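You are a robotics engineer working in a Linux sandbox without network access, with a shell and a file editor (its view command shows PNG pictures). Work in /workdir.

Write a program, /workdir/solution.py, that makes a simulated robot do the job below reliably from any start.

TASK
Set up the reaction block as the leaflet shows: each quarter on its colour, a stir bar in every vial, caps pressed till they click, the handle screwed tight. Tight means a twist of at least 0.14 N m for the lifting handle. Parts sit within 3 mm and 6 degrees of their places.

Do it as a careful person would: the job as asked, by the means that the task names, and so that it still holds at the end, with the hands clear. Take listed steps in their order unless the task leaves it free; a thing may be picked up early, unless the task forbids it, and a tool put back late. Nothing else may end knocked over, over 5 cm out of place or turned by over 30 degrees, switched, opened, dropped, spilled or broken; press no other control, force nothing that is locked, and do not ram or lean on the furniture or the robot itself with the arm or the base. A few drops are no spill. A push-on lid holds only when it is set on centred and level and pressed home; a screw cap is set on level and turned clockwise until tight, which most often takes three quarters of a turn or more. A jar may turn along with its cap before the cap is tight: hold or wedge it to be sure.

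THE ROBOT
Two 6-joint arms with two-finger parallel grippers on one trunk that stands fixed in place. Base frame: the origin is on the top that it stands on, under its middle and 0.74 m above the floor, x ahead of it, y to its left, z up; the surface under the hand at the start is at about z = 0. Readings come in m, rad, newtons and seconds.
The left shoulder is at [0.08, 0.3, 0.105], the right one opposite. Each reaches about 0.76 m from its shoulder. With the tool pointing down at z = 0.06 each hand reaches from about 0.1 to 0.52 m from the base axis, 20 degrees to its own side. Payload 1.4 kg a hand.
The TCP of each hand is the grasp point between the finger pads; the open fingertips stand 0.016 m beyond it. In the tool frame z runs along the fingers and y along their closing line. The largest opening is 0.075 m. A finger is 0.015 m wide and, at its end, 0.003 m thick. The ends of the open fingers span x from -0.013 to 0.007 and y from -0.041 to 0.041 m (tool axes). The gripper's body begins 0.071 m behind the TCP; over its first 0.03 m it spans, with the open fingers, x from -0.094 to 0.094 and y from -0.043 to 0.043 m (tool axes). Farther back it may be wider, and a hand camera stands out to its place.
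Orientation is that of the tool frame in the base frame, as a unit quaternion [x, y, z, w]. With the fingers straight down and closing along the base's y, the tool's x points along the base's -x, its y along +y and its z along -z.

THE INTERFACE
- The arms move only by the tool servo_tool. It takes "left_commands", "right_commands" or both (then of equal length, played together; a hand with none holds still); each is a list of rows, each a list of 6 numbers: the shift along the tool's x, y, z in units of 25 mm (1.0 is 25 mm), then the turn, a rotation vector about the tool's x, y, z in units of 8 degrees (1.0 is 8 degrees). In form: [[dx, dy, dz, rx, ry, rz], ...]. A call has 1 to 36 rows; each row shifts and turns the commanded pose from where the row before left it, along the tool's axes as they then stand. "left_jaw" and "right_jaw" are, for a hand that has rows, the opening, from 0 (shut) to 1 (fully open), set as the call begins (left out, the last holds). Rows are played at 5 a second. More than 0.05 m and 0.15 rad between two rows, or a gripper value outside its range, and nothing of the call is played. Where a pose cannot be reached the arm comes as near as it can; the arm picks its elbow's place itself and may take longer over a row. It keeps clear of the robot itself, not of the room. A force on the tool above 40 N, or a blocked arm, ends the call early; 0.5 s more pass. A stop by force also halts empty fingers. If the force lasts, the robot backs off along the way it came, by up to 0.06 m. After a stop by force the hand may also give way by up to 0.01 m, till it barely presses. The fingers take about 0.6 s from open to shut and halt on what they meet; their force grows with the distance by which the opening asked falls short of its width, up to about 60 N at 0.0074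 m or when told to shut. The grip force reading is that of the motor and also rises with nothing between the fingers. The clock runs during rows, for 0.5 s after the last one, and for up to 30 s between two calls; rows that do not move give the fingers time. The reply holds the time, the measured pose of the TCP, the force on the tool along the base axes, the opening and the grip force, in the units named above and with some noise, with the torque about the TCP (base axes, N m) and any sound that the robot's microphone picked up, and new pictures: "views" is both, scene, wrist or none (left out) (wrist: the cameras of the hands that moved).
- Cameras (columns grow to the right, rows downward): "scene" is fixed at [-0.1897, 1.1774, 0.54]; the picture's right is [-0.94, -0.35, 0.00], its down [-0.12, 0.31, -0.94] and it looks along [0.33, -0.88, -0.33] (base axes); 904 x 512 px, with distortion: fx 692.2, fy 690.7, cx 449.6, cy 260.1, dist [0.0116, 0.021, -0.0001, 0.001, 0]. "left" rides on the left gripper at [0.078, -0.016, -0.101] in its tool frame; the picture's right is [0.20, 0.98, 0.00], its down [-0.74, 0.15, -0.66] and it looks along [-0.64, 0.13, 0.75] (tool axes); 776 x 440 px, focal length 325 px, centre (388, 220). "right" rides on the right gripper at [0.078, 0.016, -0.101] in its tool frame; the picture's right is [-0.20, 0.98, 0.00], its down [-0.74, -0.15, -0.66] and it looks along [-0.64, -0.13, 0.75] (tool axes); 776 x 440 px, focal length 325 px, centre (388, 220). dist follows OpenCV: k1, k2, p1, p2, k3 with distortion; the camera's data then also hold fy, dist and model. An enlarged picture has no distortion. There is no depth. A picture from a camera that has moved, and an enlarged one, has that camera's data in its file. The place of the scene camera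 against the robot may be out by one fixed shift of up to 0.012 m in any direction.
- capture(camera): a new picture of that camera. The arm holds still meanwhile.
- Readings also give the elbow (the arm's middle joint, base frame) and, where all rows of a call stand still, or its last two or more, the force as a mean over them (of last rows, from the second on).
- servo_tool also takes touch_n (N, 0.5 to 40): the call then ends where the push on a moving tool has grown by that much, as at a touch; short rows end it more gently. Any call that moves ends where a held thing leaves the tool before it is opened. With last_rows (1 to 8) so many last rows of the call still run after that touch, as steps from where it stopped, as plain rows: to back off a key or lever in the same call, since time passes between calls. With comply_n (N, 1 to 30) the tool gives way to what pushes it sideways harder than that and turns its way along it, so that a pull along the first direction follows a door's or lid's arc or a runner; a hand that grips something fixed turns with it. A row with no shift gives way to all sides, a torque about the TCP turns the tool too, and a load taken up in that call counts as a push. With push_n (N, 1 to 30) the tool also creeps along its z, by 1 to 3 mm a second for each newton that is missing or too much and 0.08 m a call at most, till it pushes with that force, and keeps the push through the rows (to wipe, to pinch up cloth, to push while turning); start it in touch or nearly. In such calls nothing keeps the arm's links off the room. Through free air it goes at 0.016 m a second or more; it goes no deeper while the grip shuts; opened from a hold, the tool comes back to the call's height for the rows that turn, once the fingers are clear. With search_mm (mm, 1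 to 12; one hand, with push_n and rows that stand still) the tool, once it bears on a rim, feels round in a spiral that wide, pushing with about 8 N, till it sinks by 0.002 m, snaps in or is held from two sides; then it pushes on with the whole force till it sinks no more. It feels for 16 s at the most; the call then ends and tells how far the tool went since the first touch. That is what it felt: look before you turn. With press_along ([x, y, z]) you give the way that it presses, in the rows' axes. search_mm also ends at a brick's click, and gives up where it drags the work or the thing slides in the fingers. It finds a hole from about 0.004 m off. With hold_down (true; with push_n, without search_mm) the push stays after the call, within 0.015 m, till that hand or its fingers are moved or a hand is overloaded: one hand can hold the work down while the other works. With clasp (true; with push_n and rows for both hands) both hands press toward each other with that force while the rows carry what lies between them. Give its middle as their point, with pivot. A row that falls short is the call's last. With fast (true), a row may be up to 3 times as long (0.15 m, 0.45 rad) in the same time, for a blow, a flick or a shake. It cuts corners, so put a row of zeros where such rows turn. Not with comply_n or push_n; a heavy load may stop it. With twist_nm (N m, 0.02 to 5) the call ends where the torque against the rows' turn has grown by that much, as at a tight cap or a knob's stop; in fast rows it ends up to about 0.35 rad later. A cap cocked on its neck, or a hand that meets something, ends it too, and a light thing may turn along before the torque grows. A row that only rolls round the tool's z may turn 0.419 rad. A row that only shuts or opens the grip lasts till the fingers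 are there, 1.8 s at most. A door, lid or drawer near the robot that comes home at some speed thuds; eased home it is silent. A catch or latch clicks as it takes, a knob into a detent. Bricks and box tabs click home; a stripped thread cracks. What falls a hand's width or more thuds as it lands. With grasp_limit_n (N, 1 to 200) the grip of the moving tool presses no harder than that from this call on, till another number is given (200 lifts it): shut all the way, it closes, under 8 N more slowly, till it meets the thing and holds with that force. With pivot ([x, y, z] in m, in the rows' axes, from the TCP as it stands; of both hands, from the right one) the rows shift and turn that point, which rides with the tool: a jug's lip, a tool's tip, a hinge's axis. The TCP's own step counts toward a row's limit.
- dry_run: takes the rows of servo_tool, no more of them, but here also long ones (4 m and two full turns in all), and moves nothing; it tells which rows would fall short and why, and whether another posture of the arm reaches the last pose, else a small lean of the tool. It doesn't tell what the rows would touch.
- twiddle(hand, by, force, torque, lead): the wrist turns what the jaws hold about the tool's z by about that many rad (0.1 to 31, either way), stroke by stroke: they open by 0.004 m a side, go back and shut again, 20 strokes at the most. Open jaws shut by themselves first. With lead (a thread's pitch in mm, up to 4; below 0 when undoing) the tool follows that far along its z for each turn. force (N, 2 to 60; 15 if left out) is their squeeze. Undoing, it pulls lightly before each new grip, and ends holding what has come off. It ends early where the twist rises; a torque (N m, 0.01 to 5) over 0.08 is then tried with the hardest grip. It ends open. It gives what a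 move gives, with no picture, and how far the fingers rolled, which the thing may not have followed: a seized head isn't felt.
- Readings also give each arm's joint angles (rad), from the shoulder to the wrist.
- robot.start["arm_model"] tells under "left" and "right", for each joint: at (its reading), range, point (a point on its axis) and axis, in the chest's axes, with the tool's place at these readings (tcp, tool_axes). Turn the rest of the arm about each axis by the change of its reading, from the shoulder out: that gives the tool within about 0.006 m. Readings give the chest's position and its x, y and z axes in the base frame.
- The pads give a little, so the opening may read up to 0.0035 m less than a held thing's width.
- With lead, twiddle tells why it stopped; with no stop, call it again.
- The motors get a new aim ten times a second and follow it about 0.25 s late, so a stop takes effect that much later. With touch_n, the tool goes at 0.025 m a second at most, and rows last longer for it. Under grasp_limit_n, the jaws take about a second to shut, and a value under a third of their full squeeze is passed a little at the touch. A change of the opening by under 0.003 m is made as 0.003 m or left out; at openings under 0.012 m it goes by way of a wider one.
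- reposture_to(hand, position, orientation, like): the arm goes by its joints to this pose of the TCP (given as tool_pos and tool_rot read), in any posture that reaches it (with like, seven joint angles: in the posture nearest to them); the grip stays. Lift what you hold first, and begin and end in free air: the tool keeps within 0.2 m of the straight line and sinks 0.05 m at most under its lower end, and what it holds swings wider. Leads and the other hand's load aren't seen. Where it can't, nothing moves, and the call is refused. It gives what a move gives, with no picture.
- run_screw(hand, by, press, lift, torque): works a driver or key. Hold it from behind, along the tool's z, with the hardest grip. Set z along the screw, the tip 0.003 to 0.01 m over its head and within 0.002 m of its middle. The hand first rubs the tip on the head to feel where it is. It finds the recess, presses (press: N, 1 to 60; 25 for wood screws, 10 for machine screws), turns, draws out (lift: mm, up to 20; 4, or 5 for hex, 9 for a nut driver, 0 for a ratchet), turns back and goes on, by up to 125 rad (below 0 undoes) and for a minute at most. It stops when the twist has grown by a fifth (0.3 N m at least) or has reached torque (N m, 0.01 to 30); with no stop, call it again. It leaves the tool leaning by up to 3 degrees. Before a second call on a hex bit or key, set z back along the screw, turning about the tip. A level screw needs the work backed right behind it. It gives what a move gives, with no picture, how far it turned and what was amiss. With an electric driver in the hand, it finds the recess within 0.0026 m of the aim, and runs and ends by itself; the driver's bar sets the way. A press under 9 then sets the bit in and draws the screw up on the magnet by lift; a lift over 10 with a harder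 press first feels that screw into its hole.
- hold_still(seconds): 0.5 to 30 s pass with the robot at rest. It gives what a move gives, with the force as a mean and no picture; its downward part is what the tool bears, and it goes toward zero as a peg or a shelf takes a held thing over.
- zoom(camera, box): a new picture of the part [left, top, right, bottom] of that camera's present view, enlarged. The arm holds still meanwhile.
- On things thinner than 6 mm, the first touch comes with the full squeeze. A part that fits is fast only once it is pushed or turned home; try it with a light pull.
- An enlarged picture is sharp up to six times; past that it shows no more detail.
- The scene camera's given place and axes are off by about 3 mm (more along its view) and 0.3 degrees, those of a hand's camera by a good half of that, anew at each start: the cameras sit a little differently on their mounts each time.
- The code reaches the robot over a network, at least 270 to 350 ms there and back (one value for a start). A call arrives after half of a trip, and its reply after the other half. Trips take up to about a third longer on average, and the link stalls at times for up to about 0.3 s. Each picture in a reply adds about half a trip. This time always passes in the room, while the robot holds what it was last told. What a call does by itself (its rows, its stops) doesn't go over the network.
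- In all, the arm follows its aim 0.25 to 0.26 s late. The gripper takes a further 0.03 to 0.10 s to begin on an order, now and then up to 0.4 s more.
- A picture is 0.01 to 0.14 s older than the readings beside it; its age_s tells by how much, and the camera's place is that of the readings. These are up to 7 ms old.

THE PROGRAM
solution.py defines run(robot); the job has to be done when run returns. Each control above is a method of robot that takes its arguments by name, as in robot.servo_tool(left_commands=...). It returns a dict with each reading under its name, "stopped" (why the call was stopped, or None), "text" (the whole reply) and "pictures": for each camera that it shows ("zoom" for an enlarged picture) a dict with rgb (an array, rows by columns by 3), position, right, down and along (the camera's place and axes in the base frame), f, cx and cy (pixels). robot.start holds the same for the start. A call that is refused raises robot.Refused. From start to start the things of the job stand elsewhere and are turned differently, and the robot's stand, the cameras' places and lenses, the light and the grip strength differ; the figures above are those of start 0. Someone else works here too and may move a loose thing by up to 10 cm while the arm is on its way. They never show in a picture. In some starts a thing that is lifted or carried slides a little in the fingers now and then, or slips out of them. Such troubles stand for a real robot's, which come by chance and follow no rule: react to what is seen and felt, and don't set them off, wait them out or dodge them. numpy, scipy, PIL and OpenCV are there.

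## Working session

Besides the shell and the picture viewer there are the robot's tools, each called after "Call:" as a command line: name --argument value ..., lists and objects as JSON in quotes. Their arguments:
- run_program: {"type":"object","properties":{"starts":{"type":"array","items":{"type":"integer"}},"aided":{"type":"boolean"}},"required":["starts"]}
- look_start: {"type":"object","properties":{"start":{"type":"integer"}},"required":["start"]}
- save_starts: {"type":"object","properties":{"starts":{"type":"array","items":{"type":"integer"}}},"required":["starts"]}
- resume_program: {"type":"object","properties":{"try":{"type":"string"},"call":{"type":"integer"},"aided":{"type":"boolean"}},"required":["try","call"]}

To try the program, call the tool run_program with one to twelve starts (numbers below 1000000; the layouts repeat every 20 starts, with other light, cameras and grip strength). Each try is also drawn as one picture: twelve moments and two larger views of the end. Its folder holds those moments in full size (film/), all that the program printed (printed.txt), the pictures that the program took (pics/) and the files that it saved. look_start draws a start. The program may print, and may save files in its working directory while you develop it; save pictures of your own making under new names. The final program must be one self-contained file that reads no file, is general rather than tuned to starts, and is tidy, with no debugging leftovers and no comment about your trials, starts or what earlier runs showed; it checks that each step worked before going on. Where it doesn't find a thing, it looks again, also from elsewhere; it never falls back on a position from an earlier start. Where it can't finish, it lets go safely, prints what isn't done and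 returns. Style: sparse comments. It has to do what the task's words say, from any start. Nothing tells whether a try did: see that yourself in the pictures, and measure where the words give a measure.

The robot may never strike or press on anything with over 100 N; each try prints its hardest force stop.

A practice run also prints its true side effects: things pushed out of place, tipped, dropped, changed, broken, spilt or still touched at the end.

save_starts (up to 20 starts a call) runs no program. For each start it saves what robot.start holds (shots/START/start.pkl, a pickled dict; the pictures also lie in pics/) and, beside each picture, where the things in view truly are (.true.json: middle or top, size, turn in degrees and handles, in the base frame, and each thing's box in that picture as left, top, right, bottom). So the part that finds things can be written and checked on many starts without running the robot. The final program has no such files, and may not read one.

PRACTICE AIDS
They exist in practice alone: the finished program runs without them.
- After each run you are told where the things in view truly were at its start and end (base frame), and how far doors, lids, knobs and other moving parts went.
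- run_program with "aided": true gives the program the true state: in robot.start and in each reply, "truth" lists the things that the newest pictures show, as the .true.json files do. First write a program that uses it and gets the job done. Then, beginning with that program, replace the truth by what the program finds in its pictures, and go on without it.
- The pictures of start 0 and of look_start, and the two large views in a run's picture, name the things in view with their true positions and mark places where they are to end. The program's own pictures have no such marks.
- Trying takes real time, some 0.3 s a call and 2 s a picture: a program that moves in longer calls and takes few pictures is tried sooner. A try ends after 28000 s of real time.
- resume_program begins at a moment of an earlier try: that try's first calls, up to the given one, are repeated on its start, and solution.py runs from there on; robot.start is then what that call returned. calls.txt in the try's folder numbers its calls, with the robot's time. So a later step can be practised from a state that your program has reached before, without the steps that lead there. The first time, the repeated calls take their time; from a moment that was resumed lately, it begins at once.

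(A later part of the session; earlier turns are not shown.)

```bash
cd /workdir && cat src/d_fit.py src/e_arm.py src/dbg.py
```

```text
HUES = {"red": 0, "orange": 24, "yellow": 46, "green": 134, "blue": 222, "teal": 165}


def hsv(rgb):
    flat = np.asarray(rgb, np.float32).reshape(-1, 1, 3) / 255
    return cv2.cvtColor(flat, cv2.COLOR_RGB2HSV).reshape(np.shape(rgb))


def ramp(x, zero, one):
    return np.clip((x - zero) / (one - zero), 0, 1)


def likeness(rgb, paint):
    h, s, v = np.moveaxis(hsv(rgb), -1, 0)
    if paint in HUES:
        wide = 2.0 if paint in ("green", "blue") else 1.0
        return ramp(abs((h - HUES[paint] + 180) % 360 - 180), 16 * wide, 8 * wide) * ramp(s, 0.3, 0.45) * ramp(v, 0.03, 0.08)
    if paint == "white":
        return ramp(s, 0.3, 0.18) * ramp(v, 0.2, 0.35)
    if paint == "black":
        return ramp(v, 0.4, 0.25)
    return ramp(s, 0.5, 0.3)


def contrast(inner, outer, paint):
    """How much the step between two colours looks like the border of a face with that paint."""
    step = (inner - outer) / (40 + (inner + outer).mean(-1, keepdims=True) / 2)
    lighter = step.mean(-1)
    size = abs(lighter) + 1.5 * norm(step - lighter[..., None])
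    if paint == "label":
        return np.maximum(lighter, 0) / (abs(lighter) + 0.08) * likeness(inner, "white")
    if paint == "band":
        return size / (size + 0.12) * likeness(inner, "white") * (0.6 + 0.4 * (lighter > 0))
    return size / (size + 0.15) * (0.7 if paint == "glass" else likeness(inner, paint))


def hidden(P, eye, blockers):
    way = unit(eye - P)
    out = np.zeros(len(P), bool)
    steps = np.r_[np.arange(0.0015, 0.07, 0.002), np.arange(0.07, 0.16, 0.004)]
    for shape, T in blockers:
        middle = put(T, shape.middle) - P
        near = np.flatnonzero(~out & (norm(np.cross(middle, way)) < shape.bound))
        if len(near):
            Q = put(inv(T), (P[near, None] + way[near, None] * steps[:, None]).reshape(-1, 3))
            out[near] = shape.hides(Q).reshape(len(near), -1).any(1)
    return out


class Trace:
    """The edges of one part that one view can show."""

    def __init__(self, view, part, others=()):
        self.view, self.part = view, part
        T = part.pose_in(view)
        edges = part.shape.edges(put(inv(T), view.eye))
        P, along, inward = (np.concatenate([e[k] for e in edges]) for k in range(3))
        paint = np.concatenate([[e[3]] * len(e[0]) for e in edges])
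        keep = view.open_at(view.pixel(put(T, P)))
        keep[keep] = ~hidden(put(T, P[keep]), view.eye, [(p.shape, p.pose_in(view)) for p in {part, *others}])
        self.P, self.along, self.inward, self.paint = P[keep], along[keep], inward[keep], paint[keep]

    def project(self):
        view, T = self.view, self.part.pose_in(self.view)
        self.world = put(T, self.P)
        self.uv = view.pixel(self.world)
        self.scale = view.f / np.maximum(put(view.back, self.world)[:, 2], 0.02)

    def orient(self):
        self.project()
        view, T = self.view, self.part.pose_in(self.view)
        self.tangent = unit(view.pixel(put(T, self.P + 1e-4 * self.along)) - self.uv)
        normal = self.tangent[:, ::-1] * [1, -1]
        side = ((view.pixel(put(T, self.P + 1e-4 * self.inward)) - self.uv) * normal).sum(1)
        self.normal = normal * np.where(side < 0, -1, 1)[:, None]

    def border(self, inner, outer):
        """How much each pair of colours looks like the two sides of its edge."""
        strength = np.zeros(inner.shape[:-1])
        for paint in set(self.paint):
            i = self.paint == paint
            strength[i] = contrast(inner[i], outer[i], paint)
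        return strength

    def votes(self, shifts):
        """How much of the outline fits after each of these shifts in the picture."""
        sides = [self.uv[:, None] + shifts + (self.normal * self.scale[:, None] * d)[:, None] for d in (0.001, -0.001)]
        strength = self.border(*(np.float32(self.view.pick(self.view.smooth, uv)) for uv in sides))
        return (strength * self.view.open_at(sides[0]) * self.view.open_at(sides[1])).sum(0)

    def search(self, reach):
        self.orient()
        view, width = self.view, np.maximum(reach * self.scale, 1.5)
        k = np.arange(-10, 11)
        step = np.maximum(width / 5, 0.7)
        spots = self.uv[:, None] + self.normal[:, None] * (step[:, None] * k)[..., None]
        colours = sum(view.sample(spots + self.tangent[:, None] * t) for t in (-2, 0, 2)) / 3
        strength = self.border(colours[:, 2:], colours[:, :-2]) * view.open_at(spots[:, 2:]) * view.open_at(spots[:, :-2])
        slope = norm(colours[:, 2:] - colours[:, :-2]) + 1e-3
        peak = (slope[:, 1:-1] >= slope[:, 2:]) & (slope[:, 1:-1] >= slope[:, :-2])
        strength = strength[:, 1:-1] * peak
        best = (strength * np.exp(-0.5 * (step[:, None] * k[2:-2] / width[:, None]) ** 2)).argmax(1)
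        rows = np.arange(len(best))
        a, b, c = (slope[rows, best + j] for j in range(3))
        offset = step * (k[2:-2][best] + np.clip((a - c) / np.minimum(2 * (a + c - 2 * b), -1e-6), -0.5, 0.5))
        self.found, self.strength = self.uv + self.normal * offset[:, None], strength[rows, best]

    def misfit(self):
        """Distances (m) from the edges found, and the directions in which they were measured."""
        self.project()
        view = self.view
        lean = -((self.uv - view.centre) * self.normal).sum(1) / view.f
        return ((self.found - self.uv) * self.normal).sum(1) / self.scale, np.c_[self.normal, lean] @ view.cam[:3, :3].T

    def agreement(self):
        error = self.misfit()[0]
        return ramp(self.strength, 0.08, 0.3) * (abs(error) < 0.0004 + 0.7 / self.scale)


def best_shift(views, parts, others, span):
    """The shift of the parts, up to span each way, with which their outlines as a whole fit the pictures best."""
    shifts, score = grid(*[np.linspace(-span, span, 21)] * 3), 0
    for view in views:
        traces = [t for t in (Trace(view, part, [*parts, *others]) for part in parts) if len(t.P)]
        for t in traces:
            t.orient()
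            middle, step = t.world.mean(0), span / 12 * t.scale.mean()
            moves = np.round((view.pixel(middle + shifts) - view.pixel(middle)) / step) @ [1, 1j]
            cells, index = np.unique(moves, return_inverse=True)
            score = score + t.votes(np.c_[cells.real, cells.imag] * step)[index] / sum(len(t.P) for t in traces)
    return shifts[(score - 0.06 * (norm(shifts) / span) ** 2).argmax()]


def agreement(traces):
    """How many points of these traces lie on an edge, as a share, and how many there are."""
    votes = np.concatenate([t.agreement() for t in traces] + [[]])
    return votes.sum() / (len(votes) + 3), len(votes)


def lever(direction, P, origin):
    return np.c_[direction, np.cross(P - origin, direction)]


def adjust(views, parts, others=(), reach=0.004, loose=(0.0007, 0.15 * DEG)):
    """Moves parts and cameras, each as far as its doubt allows, till model edges lie on picture edges."""
    things = [*parts, *views]
    slot = {t: slice(6 * k, 6 * k + 6) for k, t in enumerate(things)}
    prior = np.zeros((6 * len(things),) * 2)
    for t in things:
        prior[slot[t], slot[t]] = np.linalg.inv(t.doubt) if t in parts else np.diag(np.repeat(loose, 3) ** -2.0)
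    x = np.concatenate([p.strayed() for p in parts] + [np.zeros(6 * len(views))])
    traces = []
    for k, width in enumerate(np.geomspace(reach, 0.0003, 7)):
        if k in (0, 2, 4):
            traces = [t for t in (Trace(v, p, [*parts, *others]) for v in views for p in parts) if len(t.P)]
        for t in traces:
            t.search(width)
        for shrink in (1.0, 0.6, 0.4):
            H, g = prior.copy(), -prior @ x
            for t in traces:
                error, direction = t.misfit()
                noise = np.hypot(0.0002, 0.6 / t.scale)
                weight = t.strength / (noise ** 2 + (width / 4) ** 2) / (1 + (error / (shrink * width + noise)) ** 2) ** 2
                J = np.zeros((len(error), len(x)))
                J[:, slot[t.part]] = lever(direction, t.world, t.part.pose_in(t.view)[:3, 3])
                if t.part.holder is not t.view.arm:
                    J[:, slot[t.view]] = -lever(direction, t.world, t.view.eye)
                H += J.T @ (J * weight[:, None])
                g += J.T @ (weight * error)
            d = np.linalg.solve(H, g)
            x += d
            for t in things:
                t.nudge(d[slot[t]])
    spread = np.linalg.inv(H)
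    for p in parts:
        p.match, p.points = agreement(t for t in traces if t.part is p)
    for v in views:
        v.spread, v.traces = spread[slot[v], slot[v]], [t for t in traces if t.view is v]


DOWN, CLOCKWISE = -np.eye(6)[[2, 5]]
# Doubt about each joint's zero, its sag under gravity and its play, and about the camera's mount.
MODEL_DOUBT = np.r_[[3 * DEG] * 6, np.array([1e-4, 0.04, 0.04, 0.15, 0.4, 0.2]) * DEG, np.array([0.06] + [0.03] * 5) * DEG,
                    [0.0015] * 3, [0.25 * DEG] * 3]
MODEL_USUAL = np.r_[np.zeros(6), np.array([0, 0.07, 0.04, 0.3, 0.7, 0.3]) * DEG, np.array([0.12] + [0.03] * 5) * DEG, np.zeros(6)]


def torques(base, q, point, wrench):
    """What a force and a torque at that point do to each joint."""
    upper, fore, wrist, tool = links(base, q)
    yaw_point = put(wrist, EX * WRIST)
    points = np.array([base, upper[:3, 3], fore[:3, 3], wrist[:3, 3], yaw_point, yaw_point])
    axes = np.array([EZ, upper[:3, 1], upper[:3, 1], upper[:3, 1], wrist[:3, 2], tool[:3, 2]])
    return ((np.cross(np.asarray(point)[..., None, :] - points, wrench[:3]) + wrench[3:]) * axes).sum(-1)


def gravity_torques(base, q):
    upper, fore, wrist, tool = links(base, q)
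    centres = [(upper + fore)[:3, 3] / 2, (fore + wrist)[:3, 3] / 2, put(wrist, EX * WRIST), put(tool, np.array([-0.035, 0, -0.09]))]
    masses = np.array([1.2, 1.0, 0.5, 0.9])[:, None] * (np.arange(6) <= np.array([1, 2, 3, 5])[:, None])
    return (masses * torques(base, q, centres, 9.8 * DOWN)).sum(0)


class Model:
    """Where the hand and its camera truly are, given what the motors read."""

    def __init__(self, name, start):
        self.name, self.side = name, 1 if name == "left" else -1
        self.base = np.array([0.06, 0.3 * self.side, 0])
        self.mount = pose([0.0776, -0.016 * self.side, -0.101], about(2, (90 - 11.72 * self.side) * DEG) @ about(0, -41.07 * DEG))
        self.params, self.link, self.drift, self.balance = MODEL_USUAL.copy(), None, np.zeros(6), np.ones(3, np.float32)
        self.read(start)
        picture = start["pictures"][name]
        self.optics, view = (picture["f"], picture["cx"], picture["cy"]), View(picture, self)
        fingers = np.median(view.smooth[cv2.erode(np.uint8(~view.free), np.ones((15, 15))) > 0], axis=0) + 1
        self.balance = np.float32(fingers.mean() / fingers)

    def read(self, reply):
        a = reply[self.name + "_joint angles"]
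        self.q = np.array([-self.side * a[0], a[1], a[3], a[4], self.side * (a[5] - np.pi / 2), -self.side * a[6]])
        self.link = self.q if self.link is None else np.clip(self.link, self.q - 0.002, self.q + 0.002)
        self.gap = reply[self.name + "_finger_gap"]
        self.wrench = np.r_[reply[self.name + "_force"], reply[self.name + "_wrist_torque"]]

    def joints(self):
        return self.q, gravity_torques(self.base, self.q), (self.q - self.link) / 0.002

    def true_angles(self, joints):
        q, torque, play = joints
        return q + self.params[:6] + self.params[6:12] * torque - self.params[12:18] * play + self.drift

    def true_pose(self, joints):
        return forward(self.base, self.true_angles(joints))

    @property
    def angles(self):
        return self.true_angles(self.joints())

    @property
    def tool(self):
        return forward(self.base, self.angles)

    @property
    def lens(self):
        return nudged(self.mount, self.params[18:])


def calibrate(arms, stirrer, sightings):
    """Fits both arms' models and the stirrer's place to the camera poses that were measured against the stirrer."""
    start, n = stirrer.T, len(MODEL_USUAL)
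    doubt = np.r_[MODEL_DOUBT, MODEL_DOUBT, 0.1, 0.1, 0.001, 0.1 * DEG, 0.1 * DEG, 1.0]

    def misfit(x):
        for k, arm in enumerate(arms):
            arm.params = MODEL_USUAL + (x * doubt)[k * n:k * n + n]
        stirrer.T = nudged(start, (x * doubt)[-6:])
        return np.array([weight @ change(arm.true_pose(joints) @ arm.lens, stirrer.T @ seen) for arm, joints, seen, weight in sightings])

    x = np.r_[np.concatenate([arm.params - MODEL_USUAL for arm in arms]), np.zeros(6)] / doubt
    for scale in (30, 10, 4, 4):
        r = misfit(x)
        trust = 1 / np.sqrt(1 + (norm(r) / scale) ** 2)[:, None]
        J = np.array([((misfit(x + 1e-4 * e) - r) * trust).ravel() / 1e-4 for e in np.eye(len(x))]).T
        x = x - np.linalg.solve(J.T @ J + np.eye(len(x)), J.T @ (r * trust).ravel() + x)
    return norm(misfit(x))


def sighting(view, stirrer):
    noise = view.spread * 2 + np.diag(np.repeat([0.0004, 0.08 * DEG], 3) ** 2)
    return view.arm, view.joints, inv(stirrer.T) @ view.cam, np.linalg.inv(np.linalg.cholesky(noise))


FRICTION = np.array([4.7, 8.5, 9.2, 6.5, 4, 4.7]) * 1e-3
LEAST_MOVE = np.array([0.8, 0.8, 0.9, 1.3, 1.8, 4]) * 1e-3
STIFFNESS = np.array([80, 80, 80, 10, 10, 10])
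OPEN = 0.075


class Trouble(Exception):
    pass


class Slipped(Trouble):
    pass


def eased(length, step):
    """Marks along a way, with the steps short at its start and shorter still at its end."""
    for n in itertools.count(1):
        steps = np.minimum(step, np.minimum(0.014 * np.arange(1, n + 1), 0.003 * 2.3 ** np.arange(n)[::-1].clip(0, 9)))
        if steps.sum() >= length:
            return np.r_[0, np.cumsum(steps)] * length / steps.sum()


class Arm(Model):
    """Moves along paths of true joint angles, and learns how far its joints trail their commands."""

    def __init__(self, cell, name):
        super().__init__(name, cell.robot.start)
        self.cell, self.held, self.jaw, self.stopped = cell, None, OPEN, None
        self.command, self.strain, self.sag, self.friction = self.q.copy(), 0, np.array([0, 0, -0.002, 0, 0, 0]), FRICTION.copy()

    def motor_angles(self, q):
        return q - self.params[:6] - self.params[6:12] * gravity_torques(self.base, q - self.params[:6]) - self.drift

    def leeway(self, q):
        return leeway(q - self.params[:6]) - 0.02

    def give(self, q, wrench, point=np.zeros(3)):
        """How far the joints yield when that point of the tool's frame exerts this force and torque."""
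        return torques(self.base, q, put(forward(self.base, q), point), wrench) / STIFFNESS

    def play(self, commands, jaw=None, **options):
        if jaw is not None:
            self.jaw, options[self.name + "_jaw"] = jaw, float(np.clip(jaw / OPEN, 0, 1))
        for k in range(0, len(commands), 36):
            steps = forward(self.base, np.vstack([self.command, commands[k:k + 36]]))
            rows = [[*map(float, np.r_[D[:3, 3] / 0.025, turn_of(D[:3, :3]) / (8 * DEG)])] for D in inv(steps[:-1]) @ steps[1:]]
            reply = self.cell.call("servo_tool", **{self.name + "_commands": rows}, **options)
            self.command, self.stopped = commands[k:k + 36][-1], reply["stopped"]
            if self.stopped:
                log('STOPPED', self.stopped)
                self.command, self.strain = self.q + self.sag, 0
                break
        if self.held and self.gap < self.held_gap - 0.005:
            raise Slipped("a part slipped out of the fingers")

    def bear(self, q, strain, step=0.006):
        """Commands these motor angles and some more, whether or not the arm can follow."""
        command, self.strain = q + self.sag + strain, strain
        d = change(*forward(self.base, np.array([self.command, command])))
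        self.play(np.linspace(self.command, command, 2 + int(max(norm(d[:3]), 0.25 * norm(d[3:])) / step))[1:])

    def follow(self, path, step=0.035, free=True, push=0, **options):
        path = np.vstack([self.angles, path])
        tools = forward(self.base, path)
        turns = Rotation.from_matrix(inv(tools[:-1])[:, :3, :3] @ tools[1:, :3, :3]).magnitude()
        effort = np.maximum.reduce([norm(np.diff(tools[:, :3, 3], axis=0)), turns * 0.28, abs(np.diff(path, axis=0)).max(1) * 0.28])
        time = np.r_[0, np.cumsum(effort + 1e-9)]
        ticks = eased(time[-1], step)
        path = np.array([np.interp(ticks, time, column) for column in path.T]).T
        commands, command, rest, sense = [], self.command - self.strain, path[0], np.zeros(6)
        for q in path[1:]:
            moves = abs(q - rest) > LEAST_MOVE
            sense, rest = np.where(moves, np.sign(q - rest), sense), np.where(moves, q, rest)
            command = np.where(moves, self.motor_angles(q) + self.sag + sense * (self.friction + self.params[12:18]), command)
            self.strain = self.give(q, push * DOWN, self.held.local[:3, 3]) if push else 0
            commands.append(command + self.strain)
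        self.play(np.array(commands), **options)
        if free and not self.stopped:
            self.learn(sense)

    def glide(self, T, step=0.012, **options):
        start = self.tool
        d = change(start, T)
        shares = np.linspace(0, 1, 2 + int(max(norm(d[:3]) / 0.005, norm(d[3:]) / 0.03)))[1:]
        self.follow(inverse(self.base, np.array([nudged(start, d * s) for s in shares])), step, **options)

    def miss(self, T, point):
        """How far a point of the tool's frame is from where it would be with the tool at T."""
        return put(self.tool, point) - put(T, point)

    def settle(self, T, point=np.zeros(3), within=0.0006):
        for _ in range(3):
            if norm(self.miss(T, point) * [1, 1, 0.6]) > within:
                self.glide(T)

    def relax(self):
        self.bear(self.q, 0, 0.012)

    def grip(self, opening, **options):
        self.play(self.command[None], opening, **options)

    def align(self, view):
        self.drift = self.drift + inverse(self.base, view.tool) - self.true_angles(view.joints)

    def learn(self, sense):
        trail = self.command - self.q - self.sag
        self.command = self.command - (trail - np.clip(trail, -FRICTION - 0.015, FRICTION + 0.015))
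        surplus = np.clip(trail - sense * self.friction, -0.005, 0.005) * abs(sense)
        self.sag += 0.5 * surplus
        self.friction = np.clip(self.friction + 0.15 * sense * surplus, 0.5 * FRICTION, 1.6 * FRICTION)


import pickle, os, time, traceback
class Recorder:
    def __init__(s, robot):
        globals()['REC']=s; s.clock=0; s.r=robot; s.start=robot.start; s.Refused=robot.Refused; s.n=0; s.f=open('rec.pkl','wb'); s.keep('start',{},robot.start)
    def keep(s,name,k,r):
        pics={}
        if r.get('truth') and r.get('pictures'): s.true=r['truth']
        for c,p in (r.get('pictures') or {}).items():
            pics[c]={a:b for a,b in p.items() if a!='rgb'}
            pics[c]['png']=cv2.imencode('.webp',p['rgb'][...,::-1],[cv2.IMWRITE_WEBP_QUALITY,101])[1] if False else cv2.imencode('.png',p['rgb'][...,::-1],[cv2.IMWRITE_PNG_COMPRESSION,1])[1]
        pickle.dump((s.n,name,k,{a:b for a,b in r.items() if a!='pictures'},pics),s.f); s.f.flush()
    true=[]
    def nearest(s,part):
        key={'Ring':'ring','Quarter':part.shape.paint+' q','Handle':'handle','Vial':'glass','Cap':'cap','Probe':'probe','Bar':'bar','Stirrer':'stirrer'}[type(part.shape).__name__]
        T=[t for t in s.true if key in t['name']]
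        return min(T,key=lambda t:norm(np.array(t['centre'])-part.middle)) if T else None
    def truth(s,part):
        t=s.nearest(part)
        return t and (t['centre'],t['tilt'])
    def __getattr__(s,name):
        def f(**k):
            s.n+=1
            try: r=getattr(s.r,name)(**k)
            except s.Refused as e:
                s.keep(name,k,{'refused':str(e)}); raise
            s.clock=r.get('clock',s.clock); s.keep(name,k,r); return r
        return f
def log(*a):
    with np.printoptions(precision=3,suppress=True,linewidth=200), open('log.txt','a') as f: print('[%d %.0f cpu%.0f]'%(REC.n,REC.clock,time.process_time()),*[round(float(x),4) if isinstance(x,(float,np.floating)) else x for x in a],file=f)
def tr(part,ref=None):
    def err(p):
        t=REC.nearest(p)
        c=put(p.T,np.array([-.022,0,.059])) if isinstance(p.shape,Stirrer) else put(p.T,about(2,np.pi/4).T@np.array([.0314,.0314,.017])-EX*PITCH_CIRCLE) if isinstance(p.shape,Quarter) else p.middle
        return (np.array(t['centre'])-c,t['tilt']) if t else (np.zeros(3)*np.nan,-1)
    e,t=err(part)
    return 'TR %s tilt %d/%.0f'%(np.round((e-(err(ref)[0] if ref else 0))*1e3,1),t,np.degrees(tilt_of(part.T)))
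def dump(tag,x):
    os.makedirs('dump',exist_ok=True);pickle.dump(x,open('dump/%04d_%s.pkl'%(REC.n,tag),'wb'))
def shot(v,tag):
    im=v.smooth.copy()
    for t in getattr(v,'traces',[]):
        for uv,o in zip(t.uv,t.agreement()): cv2.circle(im,tuple(np.round(np.clip(uv,-999,9999)*16).astype(int)),20,(0,255,0) if o>.5 else (255,0,255),-1,cv2.LINE_AA,4)
    os.makedirs('shot',exist_ok=True);cv2.imwrite('shot/%04d_%s.jpg'%(REC.n,tag.replace(' ','')),im[...,::-1],[cv2.IMWRITE_JPEG_QUALITY,90])
class _P(pickle.Pickler):
    def persistent_id(s,o):
        if isinstance(o,Recorder): return 'robot'
        if isinstance(o,type) and globals().get(o.__name__) is o and o.__module__==Part.__module__: return o.__name__
class _U(pickle.Unpickler):
    def persistent_load(s,k): return globals().get('REC') if k=='robot' else globals()[k]
def checkpoint(job):
    v,job.views=job.views,[]
    os.makedirs('state',exist_ok=True)
    with open('state/%04d.pkl'%REC.n,'wb') as f: _P(f).dump(job)
    job.views=v
```

```bash
cd /workdir && cat src/f_room.py src/h_cell.py
```

```text
def finger_points():
    points = []
    for z in np.array([16, 13, 10, 6, 2, -3, -8, -14, -21, -29, -38, -47, -57, -71]) * 1e-3:
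        back, thick = (np.interp(-z, -FINGER[:, 0], FINGER[:, k]) for k in (1, 2))
        points += [grid(np.linspace(back, FINGER_EDGE, 2 + int((FINGER_EDGE - back) / (0.006 - z / 7))), (0, thick), [z])]
    return np.vstack(points)


def barrel(r, centres, R=np.eye(3), n=8):
    return (np.array(centres)[:, None] + r * heading(np.arange(n) * 2 * np.pi / n) @ R.T).reshape(-1, 3)


FINGER_POINTS = finger_points()
BODY_POINTS = np.vstack([grid(np.linspace(-0.094, 0.009, 8), np.linspace(-0.043, 0.043, 7), [-0.071]),
                         grid(np.linspace(-0.094, 0.009, 4), (-0.043, 0.043), [-0.09]),
                         barrel(0.03, [[-0.044, 0, z] for z in (-0.115, -0.14, -0.165, -0.19)])])
CAMERA_POINTS = np.vstack([grid((0.064, 0.079, 0.094), (-0.031, -0.016, 0), (-0.087, -0.102, -0.118)), grid((0.025, 0.045), (-0.02, 0), (-0.095, -0.115))])
WRIST_POINTS = np.vstack([grid((0.013, 0.05, 0.1), (-0.03, 0.03), (0.03, 0.1)), barrel(0.035, [[0, -0.035, 0], [0, 0.035, 0]], about(0, np.pi / 2), 6)])
FORE_POINTS = barrel(0.032, [[x, 0, 0.06] for x in (0.06, 0.11, 0.16, 0.2)], about(1, np.pi / 2), 6)
FAR = 0.03
FLOOR_GRID = grid(np.arange(0.06, 0.66, 0.004), np.arange(-0.6, 0.68, 0.004), [0])
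HIGH_POSTURE = [-0.2, 1.45, 1.3, 0]


def hand_points(arm, gap):
    finger = FINGER_POINTS + np.asarray(gap)[..., None, None] * EY / 2
    rest = np.vstack([BODY_POINTS, CAMERA_POINTS * [1, arm.side, 1]])
    return np.concatenate([finger, finger * [1, -1, 1], np.broadcast_to(rest, finger.shape[:-2] + rest.shape)], -2)


@functools.lru_cache(None)
def skin(shape):
    P = np.vstack([e[0] for eye in heading(np.arange(3.0)) for e in shape.edges(eye)])
    return P[np.unique(np.round(P / 0.005), axis=0, return_index=True)[1]]


class Room:
    """Everything known to stand about, and the ways between."""

    def __init__(self):
        self.parts, self.ground = [], 0.105
        self.fixtures = [Part(Post(0.06, 0.08), pose()), Part(Post(0.045, 0.6), pose())]
        self.fixtures += [Part(Post(0.05, 0.15), pose([0.06, y, 0])) for y in (-0.3, 0.3)]

    def obstacles(self, skip=()):
        return [p for p in self.parts + self.fixtures if p not in skip and not p.holder]

    def distance(self, P, skip=(), floor=None):
        """How far each set of points (..., n, 3) keeps from everything, counted up to FAR."""
        sets = P.reshape((-1,) + P.shape[-2:])
        low, high = sets.min(1), sets.max(1)
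        out = np.minimum(low[:, 2] - (self.ground if floor is None else floor), FAR)
        for part in self.obstacles(skip):
            middle, reach = put(part.T, part.shape.middle), part.shape.bound + FAR
            rows = np.flatnonzero((norm(np.clip(middle, low, high) - middle) < reach) & (out > -0.004))
            if len(rows):
                D = sets[rows] - middle
                i, j = np.nonzero(np.einsum("ijk,ijk->ij", D, D) < reach ** 2)
                np.minimum.at(out, rows[i], part.shape.distance(D[i, j] @ part.T[:3, :3] + part.shape.middle))
        return out.reshape(P.shape[:-2])

    def clearance(self, arm, q, gap, load=None, skip=(), floor=None):
        upper, fore, wrist, tool = links(arm.base, q)
        hand = hand_points(arm, gap) if load is None else np.vstack([hand_points(arm, gap), load])
        hand = put(tool, hand)
        own = put(inv(upper), hand[..., ::3, :])
        own = tube(own, 0, 0.04, 0, UPPER).min(-1)
        return np.minimum(own, self.distance(np.concatenate([hand, put(wrist, WRIST_POINTS), put(fore, FORE_POINTS)], -2), skip, floor))

    def dimness(self, eyes, targets, skip=()):
        """A cost for looking at the targets from a low angle, or past other things."""
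        way = unit(eyes - targets)
        rays = np.reshape(targets, (-1, 1, 3)) + way[:, None] * np.arange(0.015, 0.11, 0.008)[:, None]
        return 0.7 * (1 - way[:, 2] ** 2) + 1.3 * ramp(self.distance(rays, skip, -1), 0.012, -0.003)

    def lowest(self, arm, q, gap):
        return put(forward(arm.base, q), hand_points(arm, gap))[..., 2].min(-1)

    def free_spots(self, parts):
        """Level places on the table or a board, clear of everything, some for one arm and some for the other."""
        size, (bare, height) = max(parts[0].shape.outer + 0.004, 0.024), self.level
        P = (FLOOR_GRID + height[:, None] * EZ)[(bare > size) & (abs(FLOOR_GRID[:, 1]) < 0.5) & (FLOOR_GRID[:, 0] > 0.1)]
        body = barrel(size, [EZ * 0.02, EZ * 0.05])
        clear = self.distance(P[:, None] + np.vstack([body, EZ * 0.02]), parts if len(parts) == 1 else (), -1)
        P, clear = P[clear > 0.012], clear[clear > 0.012]
        reach = np.array([abs(radius(P - arm.base) - 0.3) for arm in self.arms])
        out = []
        for worry in [reach.max(0), reach[0], reach[1]] * 2 + [reach.max(0)] * 2:
            crowded = sum(ramp(radius(P - p), 0.09, 0.04) for p in out)
            if len(P):
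                out.append(P[(np.maximum(worry, 0.03) - 3 * clear + crowded).argmin()])
        return np.reshape(out, (-1, 3))

    def surplus(self, arm, corners, gap, load):
        """A path through the corners, and by how much it is clearer than it needs to be."""
        path = np.vstack([np.linspace(a, b, 2 + int(abs(b - a).max() / 0.02)) for a, b in zip(corners, corners[1:])])
        clear = self.clearance(arm, path, gap, load)
        run = np.r_[0, np.cumsum(norm(np.diff(forward(arm.base, path)[:, :3, 3], axis=0)))]
        wanted = np.minimum(0.02, np.minimum(min(clear[0], 0.005) + 0.1 * run, min(clear[-1], 0.005) + 0.1 * (run[-1] - run)))
        return (clear - wanted).min(), path

    def escape(self, arm, q, gap, load):
        """A place a little way off in the open, which the hand reaches from q in a straight move."""
        tool = forward(arm.base, q)
        ways = grid(np.arange(12) * 30 * DEG, np.array([5, 30, 60]) * DEG)
        ways = np.vstack([heading(ways[:, 0]) * np.cos(ways[:, 1:]) + EZ * np.sin(ways[:, 1:]), EZ, -tool[:3, 2]]) * 0.07
        J = (forward(arm.base, q + 1e-4 * np.eye(6)[:3])[:, :3, 3] - tool[:3, 3]) / 1e-4
        ends = np.vstack([inverse(arm.base, shifted(np.tile(tool, (len(ways), 1, 1)), ways)),
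                          q + np.c_[ways @ np.linalg.inv(J), 0 * ways]])
        ends = ends[(arm.leeway(ends) > min(arm.leeway(q), 0) - 1e-6) & (abs(ends - q).max(1) < 0.8)]
        if not len(ends):
            return q
        share = np.linspace(0.12, 1, 8)
        clear = self.clearance(arm, q + (ends - q)[:, None] * share[:, None], gap, load)
        height = forward(arm.base, ends)[:, 2, 3]
        return ends[((clear - 0.01 * share).min(1) + 0.1 * clear.mean(1) + 0.03 * height).argmax()]

    def route(self, arm, goal, gap, start=None):
        """A path to the goal: straight in joint space or, if need be, with the shoulder raised on the way."""
        start, best = arm.angles if start is None else start, (-np.inf, None)
        load = put(arm.held.local, skin(arm.held.shape)) if arm.held else None
        least = min(arm.leeway(start), arm.leeway(goal), 0) - 1e-6
        for cramped in (False, True):
            ends = [self.escape(arm, q, gap, load) if cramped else q for q in (start, goal)]
            raised = [[q - [q[0] * swing, lift, 0, 0, 0, 0] for swing, lift in ((0, 0), (0, 0.12), (0, 0.25), (0, 0.45), (0.3, 0.25))]
                      + [np.r_[0.7 * q[0], HIGH_POSTURE, q[5]]] for q in ends]
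            ways = [[raised[0][i], raised[1][j]] for i, j in sorted(itertools.product(range(6), repeat=2), key=sum)]
            for way in ways + [[raised[0][i], raised[0][5], raised[1][5], raised[1][i]] for i in (1, 2, 4)]:
                corners = [start, ends[0], *way, ends[1], goal]
                if arm.leeway(np.array(corners)).min() >= least:
                    best = max(best, self.surplus(arm, corners, gap, load), key=lambda b: b[0])
                    if best[0] > -0.001:
                        return best[1]
        return best[1] if best[0] > -0.008 else None


# Places from which each hand looks over the table: radius, azimuth, height, tilt, roll.
SURVEY = [(0.3, -3, 0.19, 12, 0), (0.3, -45, 0.2, 14, 0), (0.17, -42, 0.18, 7, 0), (0.2, 0, 0.175, 4, 90), (0.16, 0, 0.175, 5, 0),
          (0.2, 25, 0.175, 4, -90), (0.3, 35, 0.19, 12, 0), (0.17, 50, 0.18, 7, 0)]
PARK = (0.2, 40, 0.21, 18, 0)


def stance(arm, r, azimuth, z, tilt, roll):
    p = arm.base + r * heading(np.array(arm.side * azimuth * DEG)) + z * EZ
    return inverse(arm.base, aimed(arm.base, p, tilt * DEG, arm.side * roll * DEG))


class Cell(Room):
    """The robot in its room: moving, looking, and learning its own errors."""

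    def __init__(self, robot):
        super().__init__()
        self.robot, self.stirrer, self.views, self.clicks = robot, None, [], 0
        self.arms = [Arm(self, "left"), Arm(self, "right")]

    def call(self, name, **arguments):
        try:
            reply = getattr(self.robot, name)(**arguments)
        except self.robot.Refused as refusal:
            raise Trouble(f"the robot refused: {refusal}")
        self.clicks += any(word in str(reply.get("heard")) for word in ("snap", "click"))
        if reply.get("heard"): log('HEARD', reply["heard"])
        if "left_tool_pos" in reply:
            for arm in self.arms:
                arm.read(reply)
        return reply

    def way(self, arm, goal, jaw):
        for other in self.arms:
            if other is not arm and self.stirrer and abs(other.angles - stance(other, *PARK))[0] > 0.3:
                self.park(other)
        path = self.route(arm, goal, max(arm.gap, jaw or 0))
        if path is None:
            raise Trouble("no clear way")
        return path

    def move(self, arm, path, jaw=None):
        arm.follow(path, jaw=jaw)
        if norm(arm.tool[:3, 3] - forward(arm.base, path[-1])[:3, 3]) > 0.02:
            raise Trouble("the arm fell short")

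    def travel(self, arm, goal, jaw=None):
        self.move(arm, self.way(arm, goal, jaw), jaw)

    def park(self, arm):
        path = self.route(arm, stance(arm, *PARK), arm.gap)
        if path is None:
            raise Trouble("no clear way back")
        self.move(arm, path)

    def approach(self, arm, T, target, jaw=None):
        """Goes toward T, up to the last place at a safe distance that has the target in sight. Tells if there is one."""
        path = self.way(arm, inverse(arm.base, T), jaw)
        tools = forward(arm.base, path)
        Q = put(inv(tools @ arm.lens), target[None])[:, 0]
        seen = (abs(Q[:, 0]) < 0.9 * Q[:, 2]) & (Q[:, 1] > -0.55 * Q[:, 2]) & (Q[:, 1] < 0.15 * Q[:, 2])
        stops = np.flatnonzero(seen & (norm(tools[:, :3, 3] - T[:3, 3]) > 0.05) & (Q[:, 2] < 0.36))
        if len(stops):
            self.move(arm, path[:stops[-1] + 1], jaw)
        return len(stops) > 0

    def look(self, arm, points=None):
        """A picture from the hand, enlarged round the points if they are given."""
        if points is not None:
            f, cx, cy = arm.optics
            Q = put(inv(arm.tool @ arm.lens), points)
            uv, size = Q[:, :2] / np.maximum(Q[:, 2:], 0.01) * f + [cx, cy], 2 * np.array([cx, cy])
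            low, high = np.clip(uv.min(0), 0, size), np.clip(uv.max(0), 0, size)
            span = size * max(((high - low) / size).max(), 0.2)
            if span[0] < 0.9 * size[0]:
                corner = np.clip((low + high - span) / 2, 0, size - span)
                box = [int(x) for x in np.r_[corner, corner + span]]
                return View(self.call("zoom", camera=arm.name, box=box)["pictures"]["zoom"], arm)
        return View(self.call("capture", camera=arm.name)["pictures"][arm.name], arm)

    def viewpoints(self, arm, target, distances, margin, floor=None, ahead=25 * DEG):
        """Joint angles at which the hand's camera has the target well in sight, and the camera's places."""
        ways = grid(np.arange(0, 56, 5) * DEG, np.array([-105, -80, -40, 0, 40, 80, 105]) * DEG, np.array([-18, 0, 18]) * DEG, distances)
        tools = aimed(arm.base, target, *ways.T[:3])
        sight = arm.mount[:3, 3] + ways[:, 3:] * [-np.sin(ahead), 0.1 * arm.side, np.cos(ahead)]
        tools = shifted(tools, -np.einsum("nij,nj->ni", tools[:, :3, :3], sight))
        q, eyes = inverse(arm.base, tools), (tools @ arm.mount)[:, :3, 3]
        keep = (arm.leeway(q) > 0.02) & (unit(eyes - target)[:, 2] > 0.42)
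        keep[keep] = self.clearance(arm, q[keep], OPEN, floor=floor) >= margin
        return q[keep], eyes[keep]

    def look_down(self, arm, target, size, skip=()):
        """A picture of the target from as nearly straight above as the hand gets."""
        q, eyes = map(np.vstack, zip(*(self.viewpoints(arm, target, (0.19, 0.22, 0.26), 0.015, ahead=a * DEG) for a in (14, 21))))
        if not len(q):
            raise Trouble("no place to look from")
        self.travel(arm, q[(3 * radius(unit(eyes - target)) + self.dimness(eyes, target + 0.04 * EZ, skip) + 0.08 * norm(q - arm.angles)).argmin()])
        return self.look(arm, target + barrel(size, [0 * EZ, 0.06 * EZ]))

    def survey(self):
        self.views = []
        for arm in self.arms:
            for place in SURVEY:
                self.travel(arm, stance(arm, *place), OPEN)
                self.views.append(self.look(arm))

    def find_stirrer(self):
        found = [(view.arm, dots[0]) for view in self.views for dots in [find_dots(view)] if dots]
        if not found:
            raise Trouble("the stirrer was not found")
        spots = np.array([T[:3, 3] for _, T in found])
        T = found[norm(spots[:, None] - spots).sum(1).argmin()][1]
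        self.stirrer = Part(Stirrer(), T, doubts(1e-7, 1e-7))
        self.parts.append(self.stirrer)

    def sight_holder(self, arm, sightings):
        """Measures the hand's camera against the holder from several postures. Tells whether these agree."""
        stirrer, tried, count = self.stirrer, [], 0
        while count < 5 and len(tried) < 10:
            middle = put(stirrer.T, EZ * FLOOR)
            q, eyes = self.viewpoints(arm, middle, (0.22, 0.26, 0.3), 0.025, 0.1 if count else 0.135)
            if not len(q):
                break
            novelty = norm((q[:, None] - np.reshape(tried, (-1, 6))) * [1, 2, 2, 1, 1, 0.5]).min(1, initial=9)
            steep = unit(eyes - middle)[:, 2]
            tried.append(q[(novelty + steep if count else np.minimum(novelty, 0.5) + steep - abs(q[:, 4:]).sum(1)).argmax()])
            if self.route(arm, tried[-1], OPEN) is None:
                continue
            self.travel(arm, tried[-1])
            for points in [middle + barrel(0.075, [0 * EZ])][:count] + [None]:
                view = self.look(arm, points)
                if measure_camera(view, stirrer):
                    sightings.append(sighting(view, stirrer))
                    count += 1
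                    misfit = calibrate(self.arms, stirrer, sightings)
                    log('cal', arm.name, stirrer.match, stirrer.points, misfit.max())
                    if misfit.max() > 9 and count > 1:
                        return False
                    break
        return count >= 3

    def learn_arms(self):
        for _ in range(4):
            sightings = []
            if all(self.sight_holder(arm, sightings) for arm in self.arms):
                break
            for arm in self.arms:
                arm.params = MODEL_USUAL.copy()
            if sightings:
                arm, joints, seen, _ = sightings[-1]
                T = arm.true_pose(joints) @ arm.lens @ inv(seen)
                self.stirrer.T = pose(put(T, FLOOR * EZ) * [1, 1, 0], about(2, yaw_of(T)))
        else:
            raise Trouble("the holder could not be measured")
        for view in self.views:
            view.update()
```

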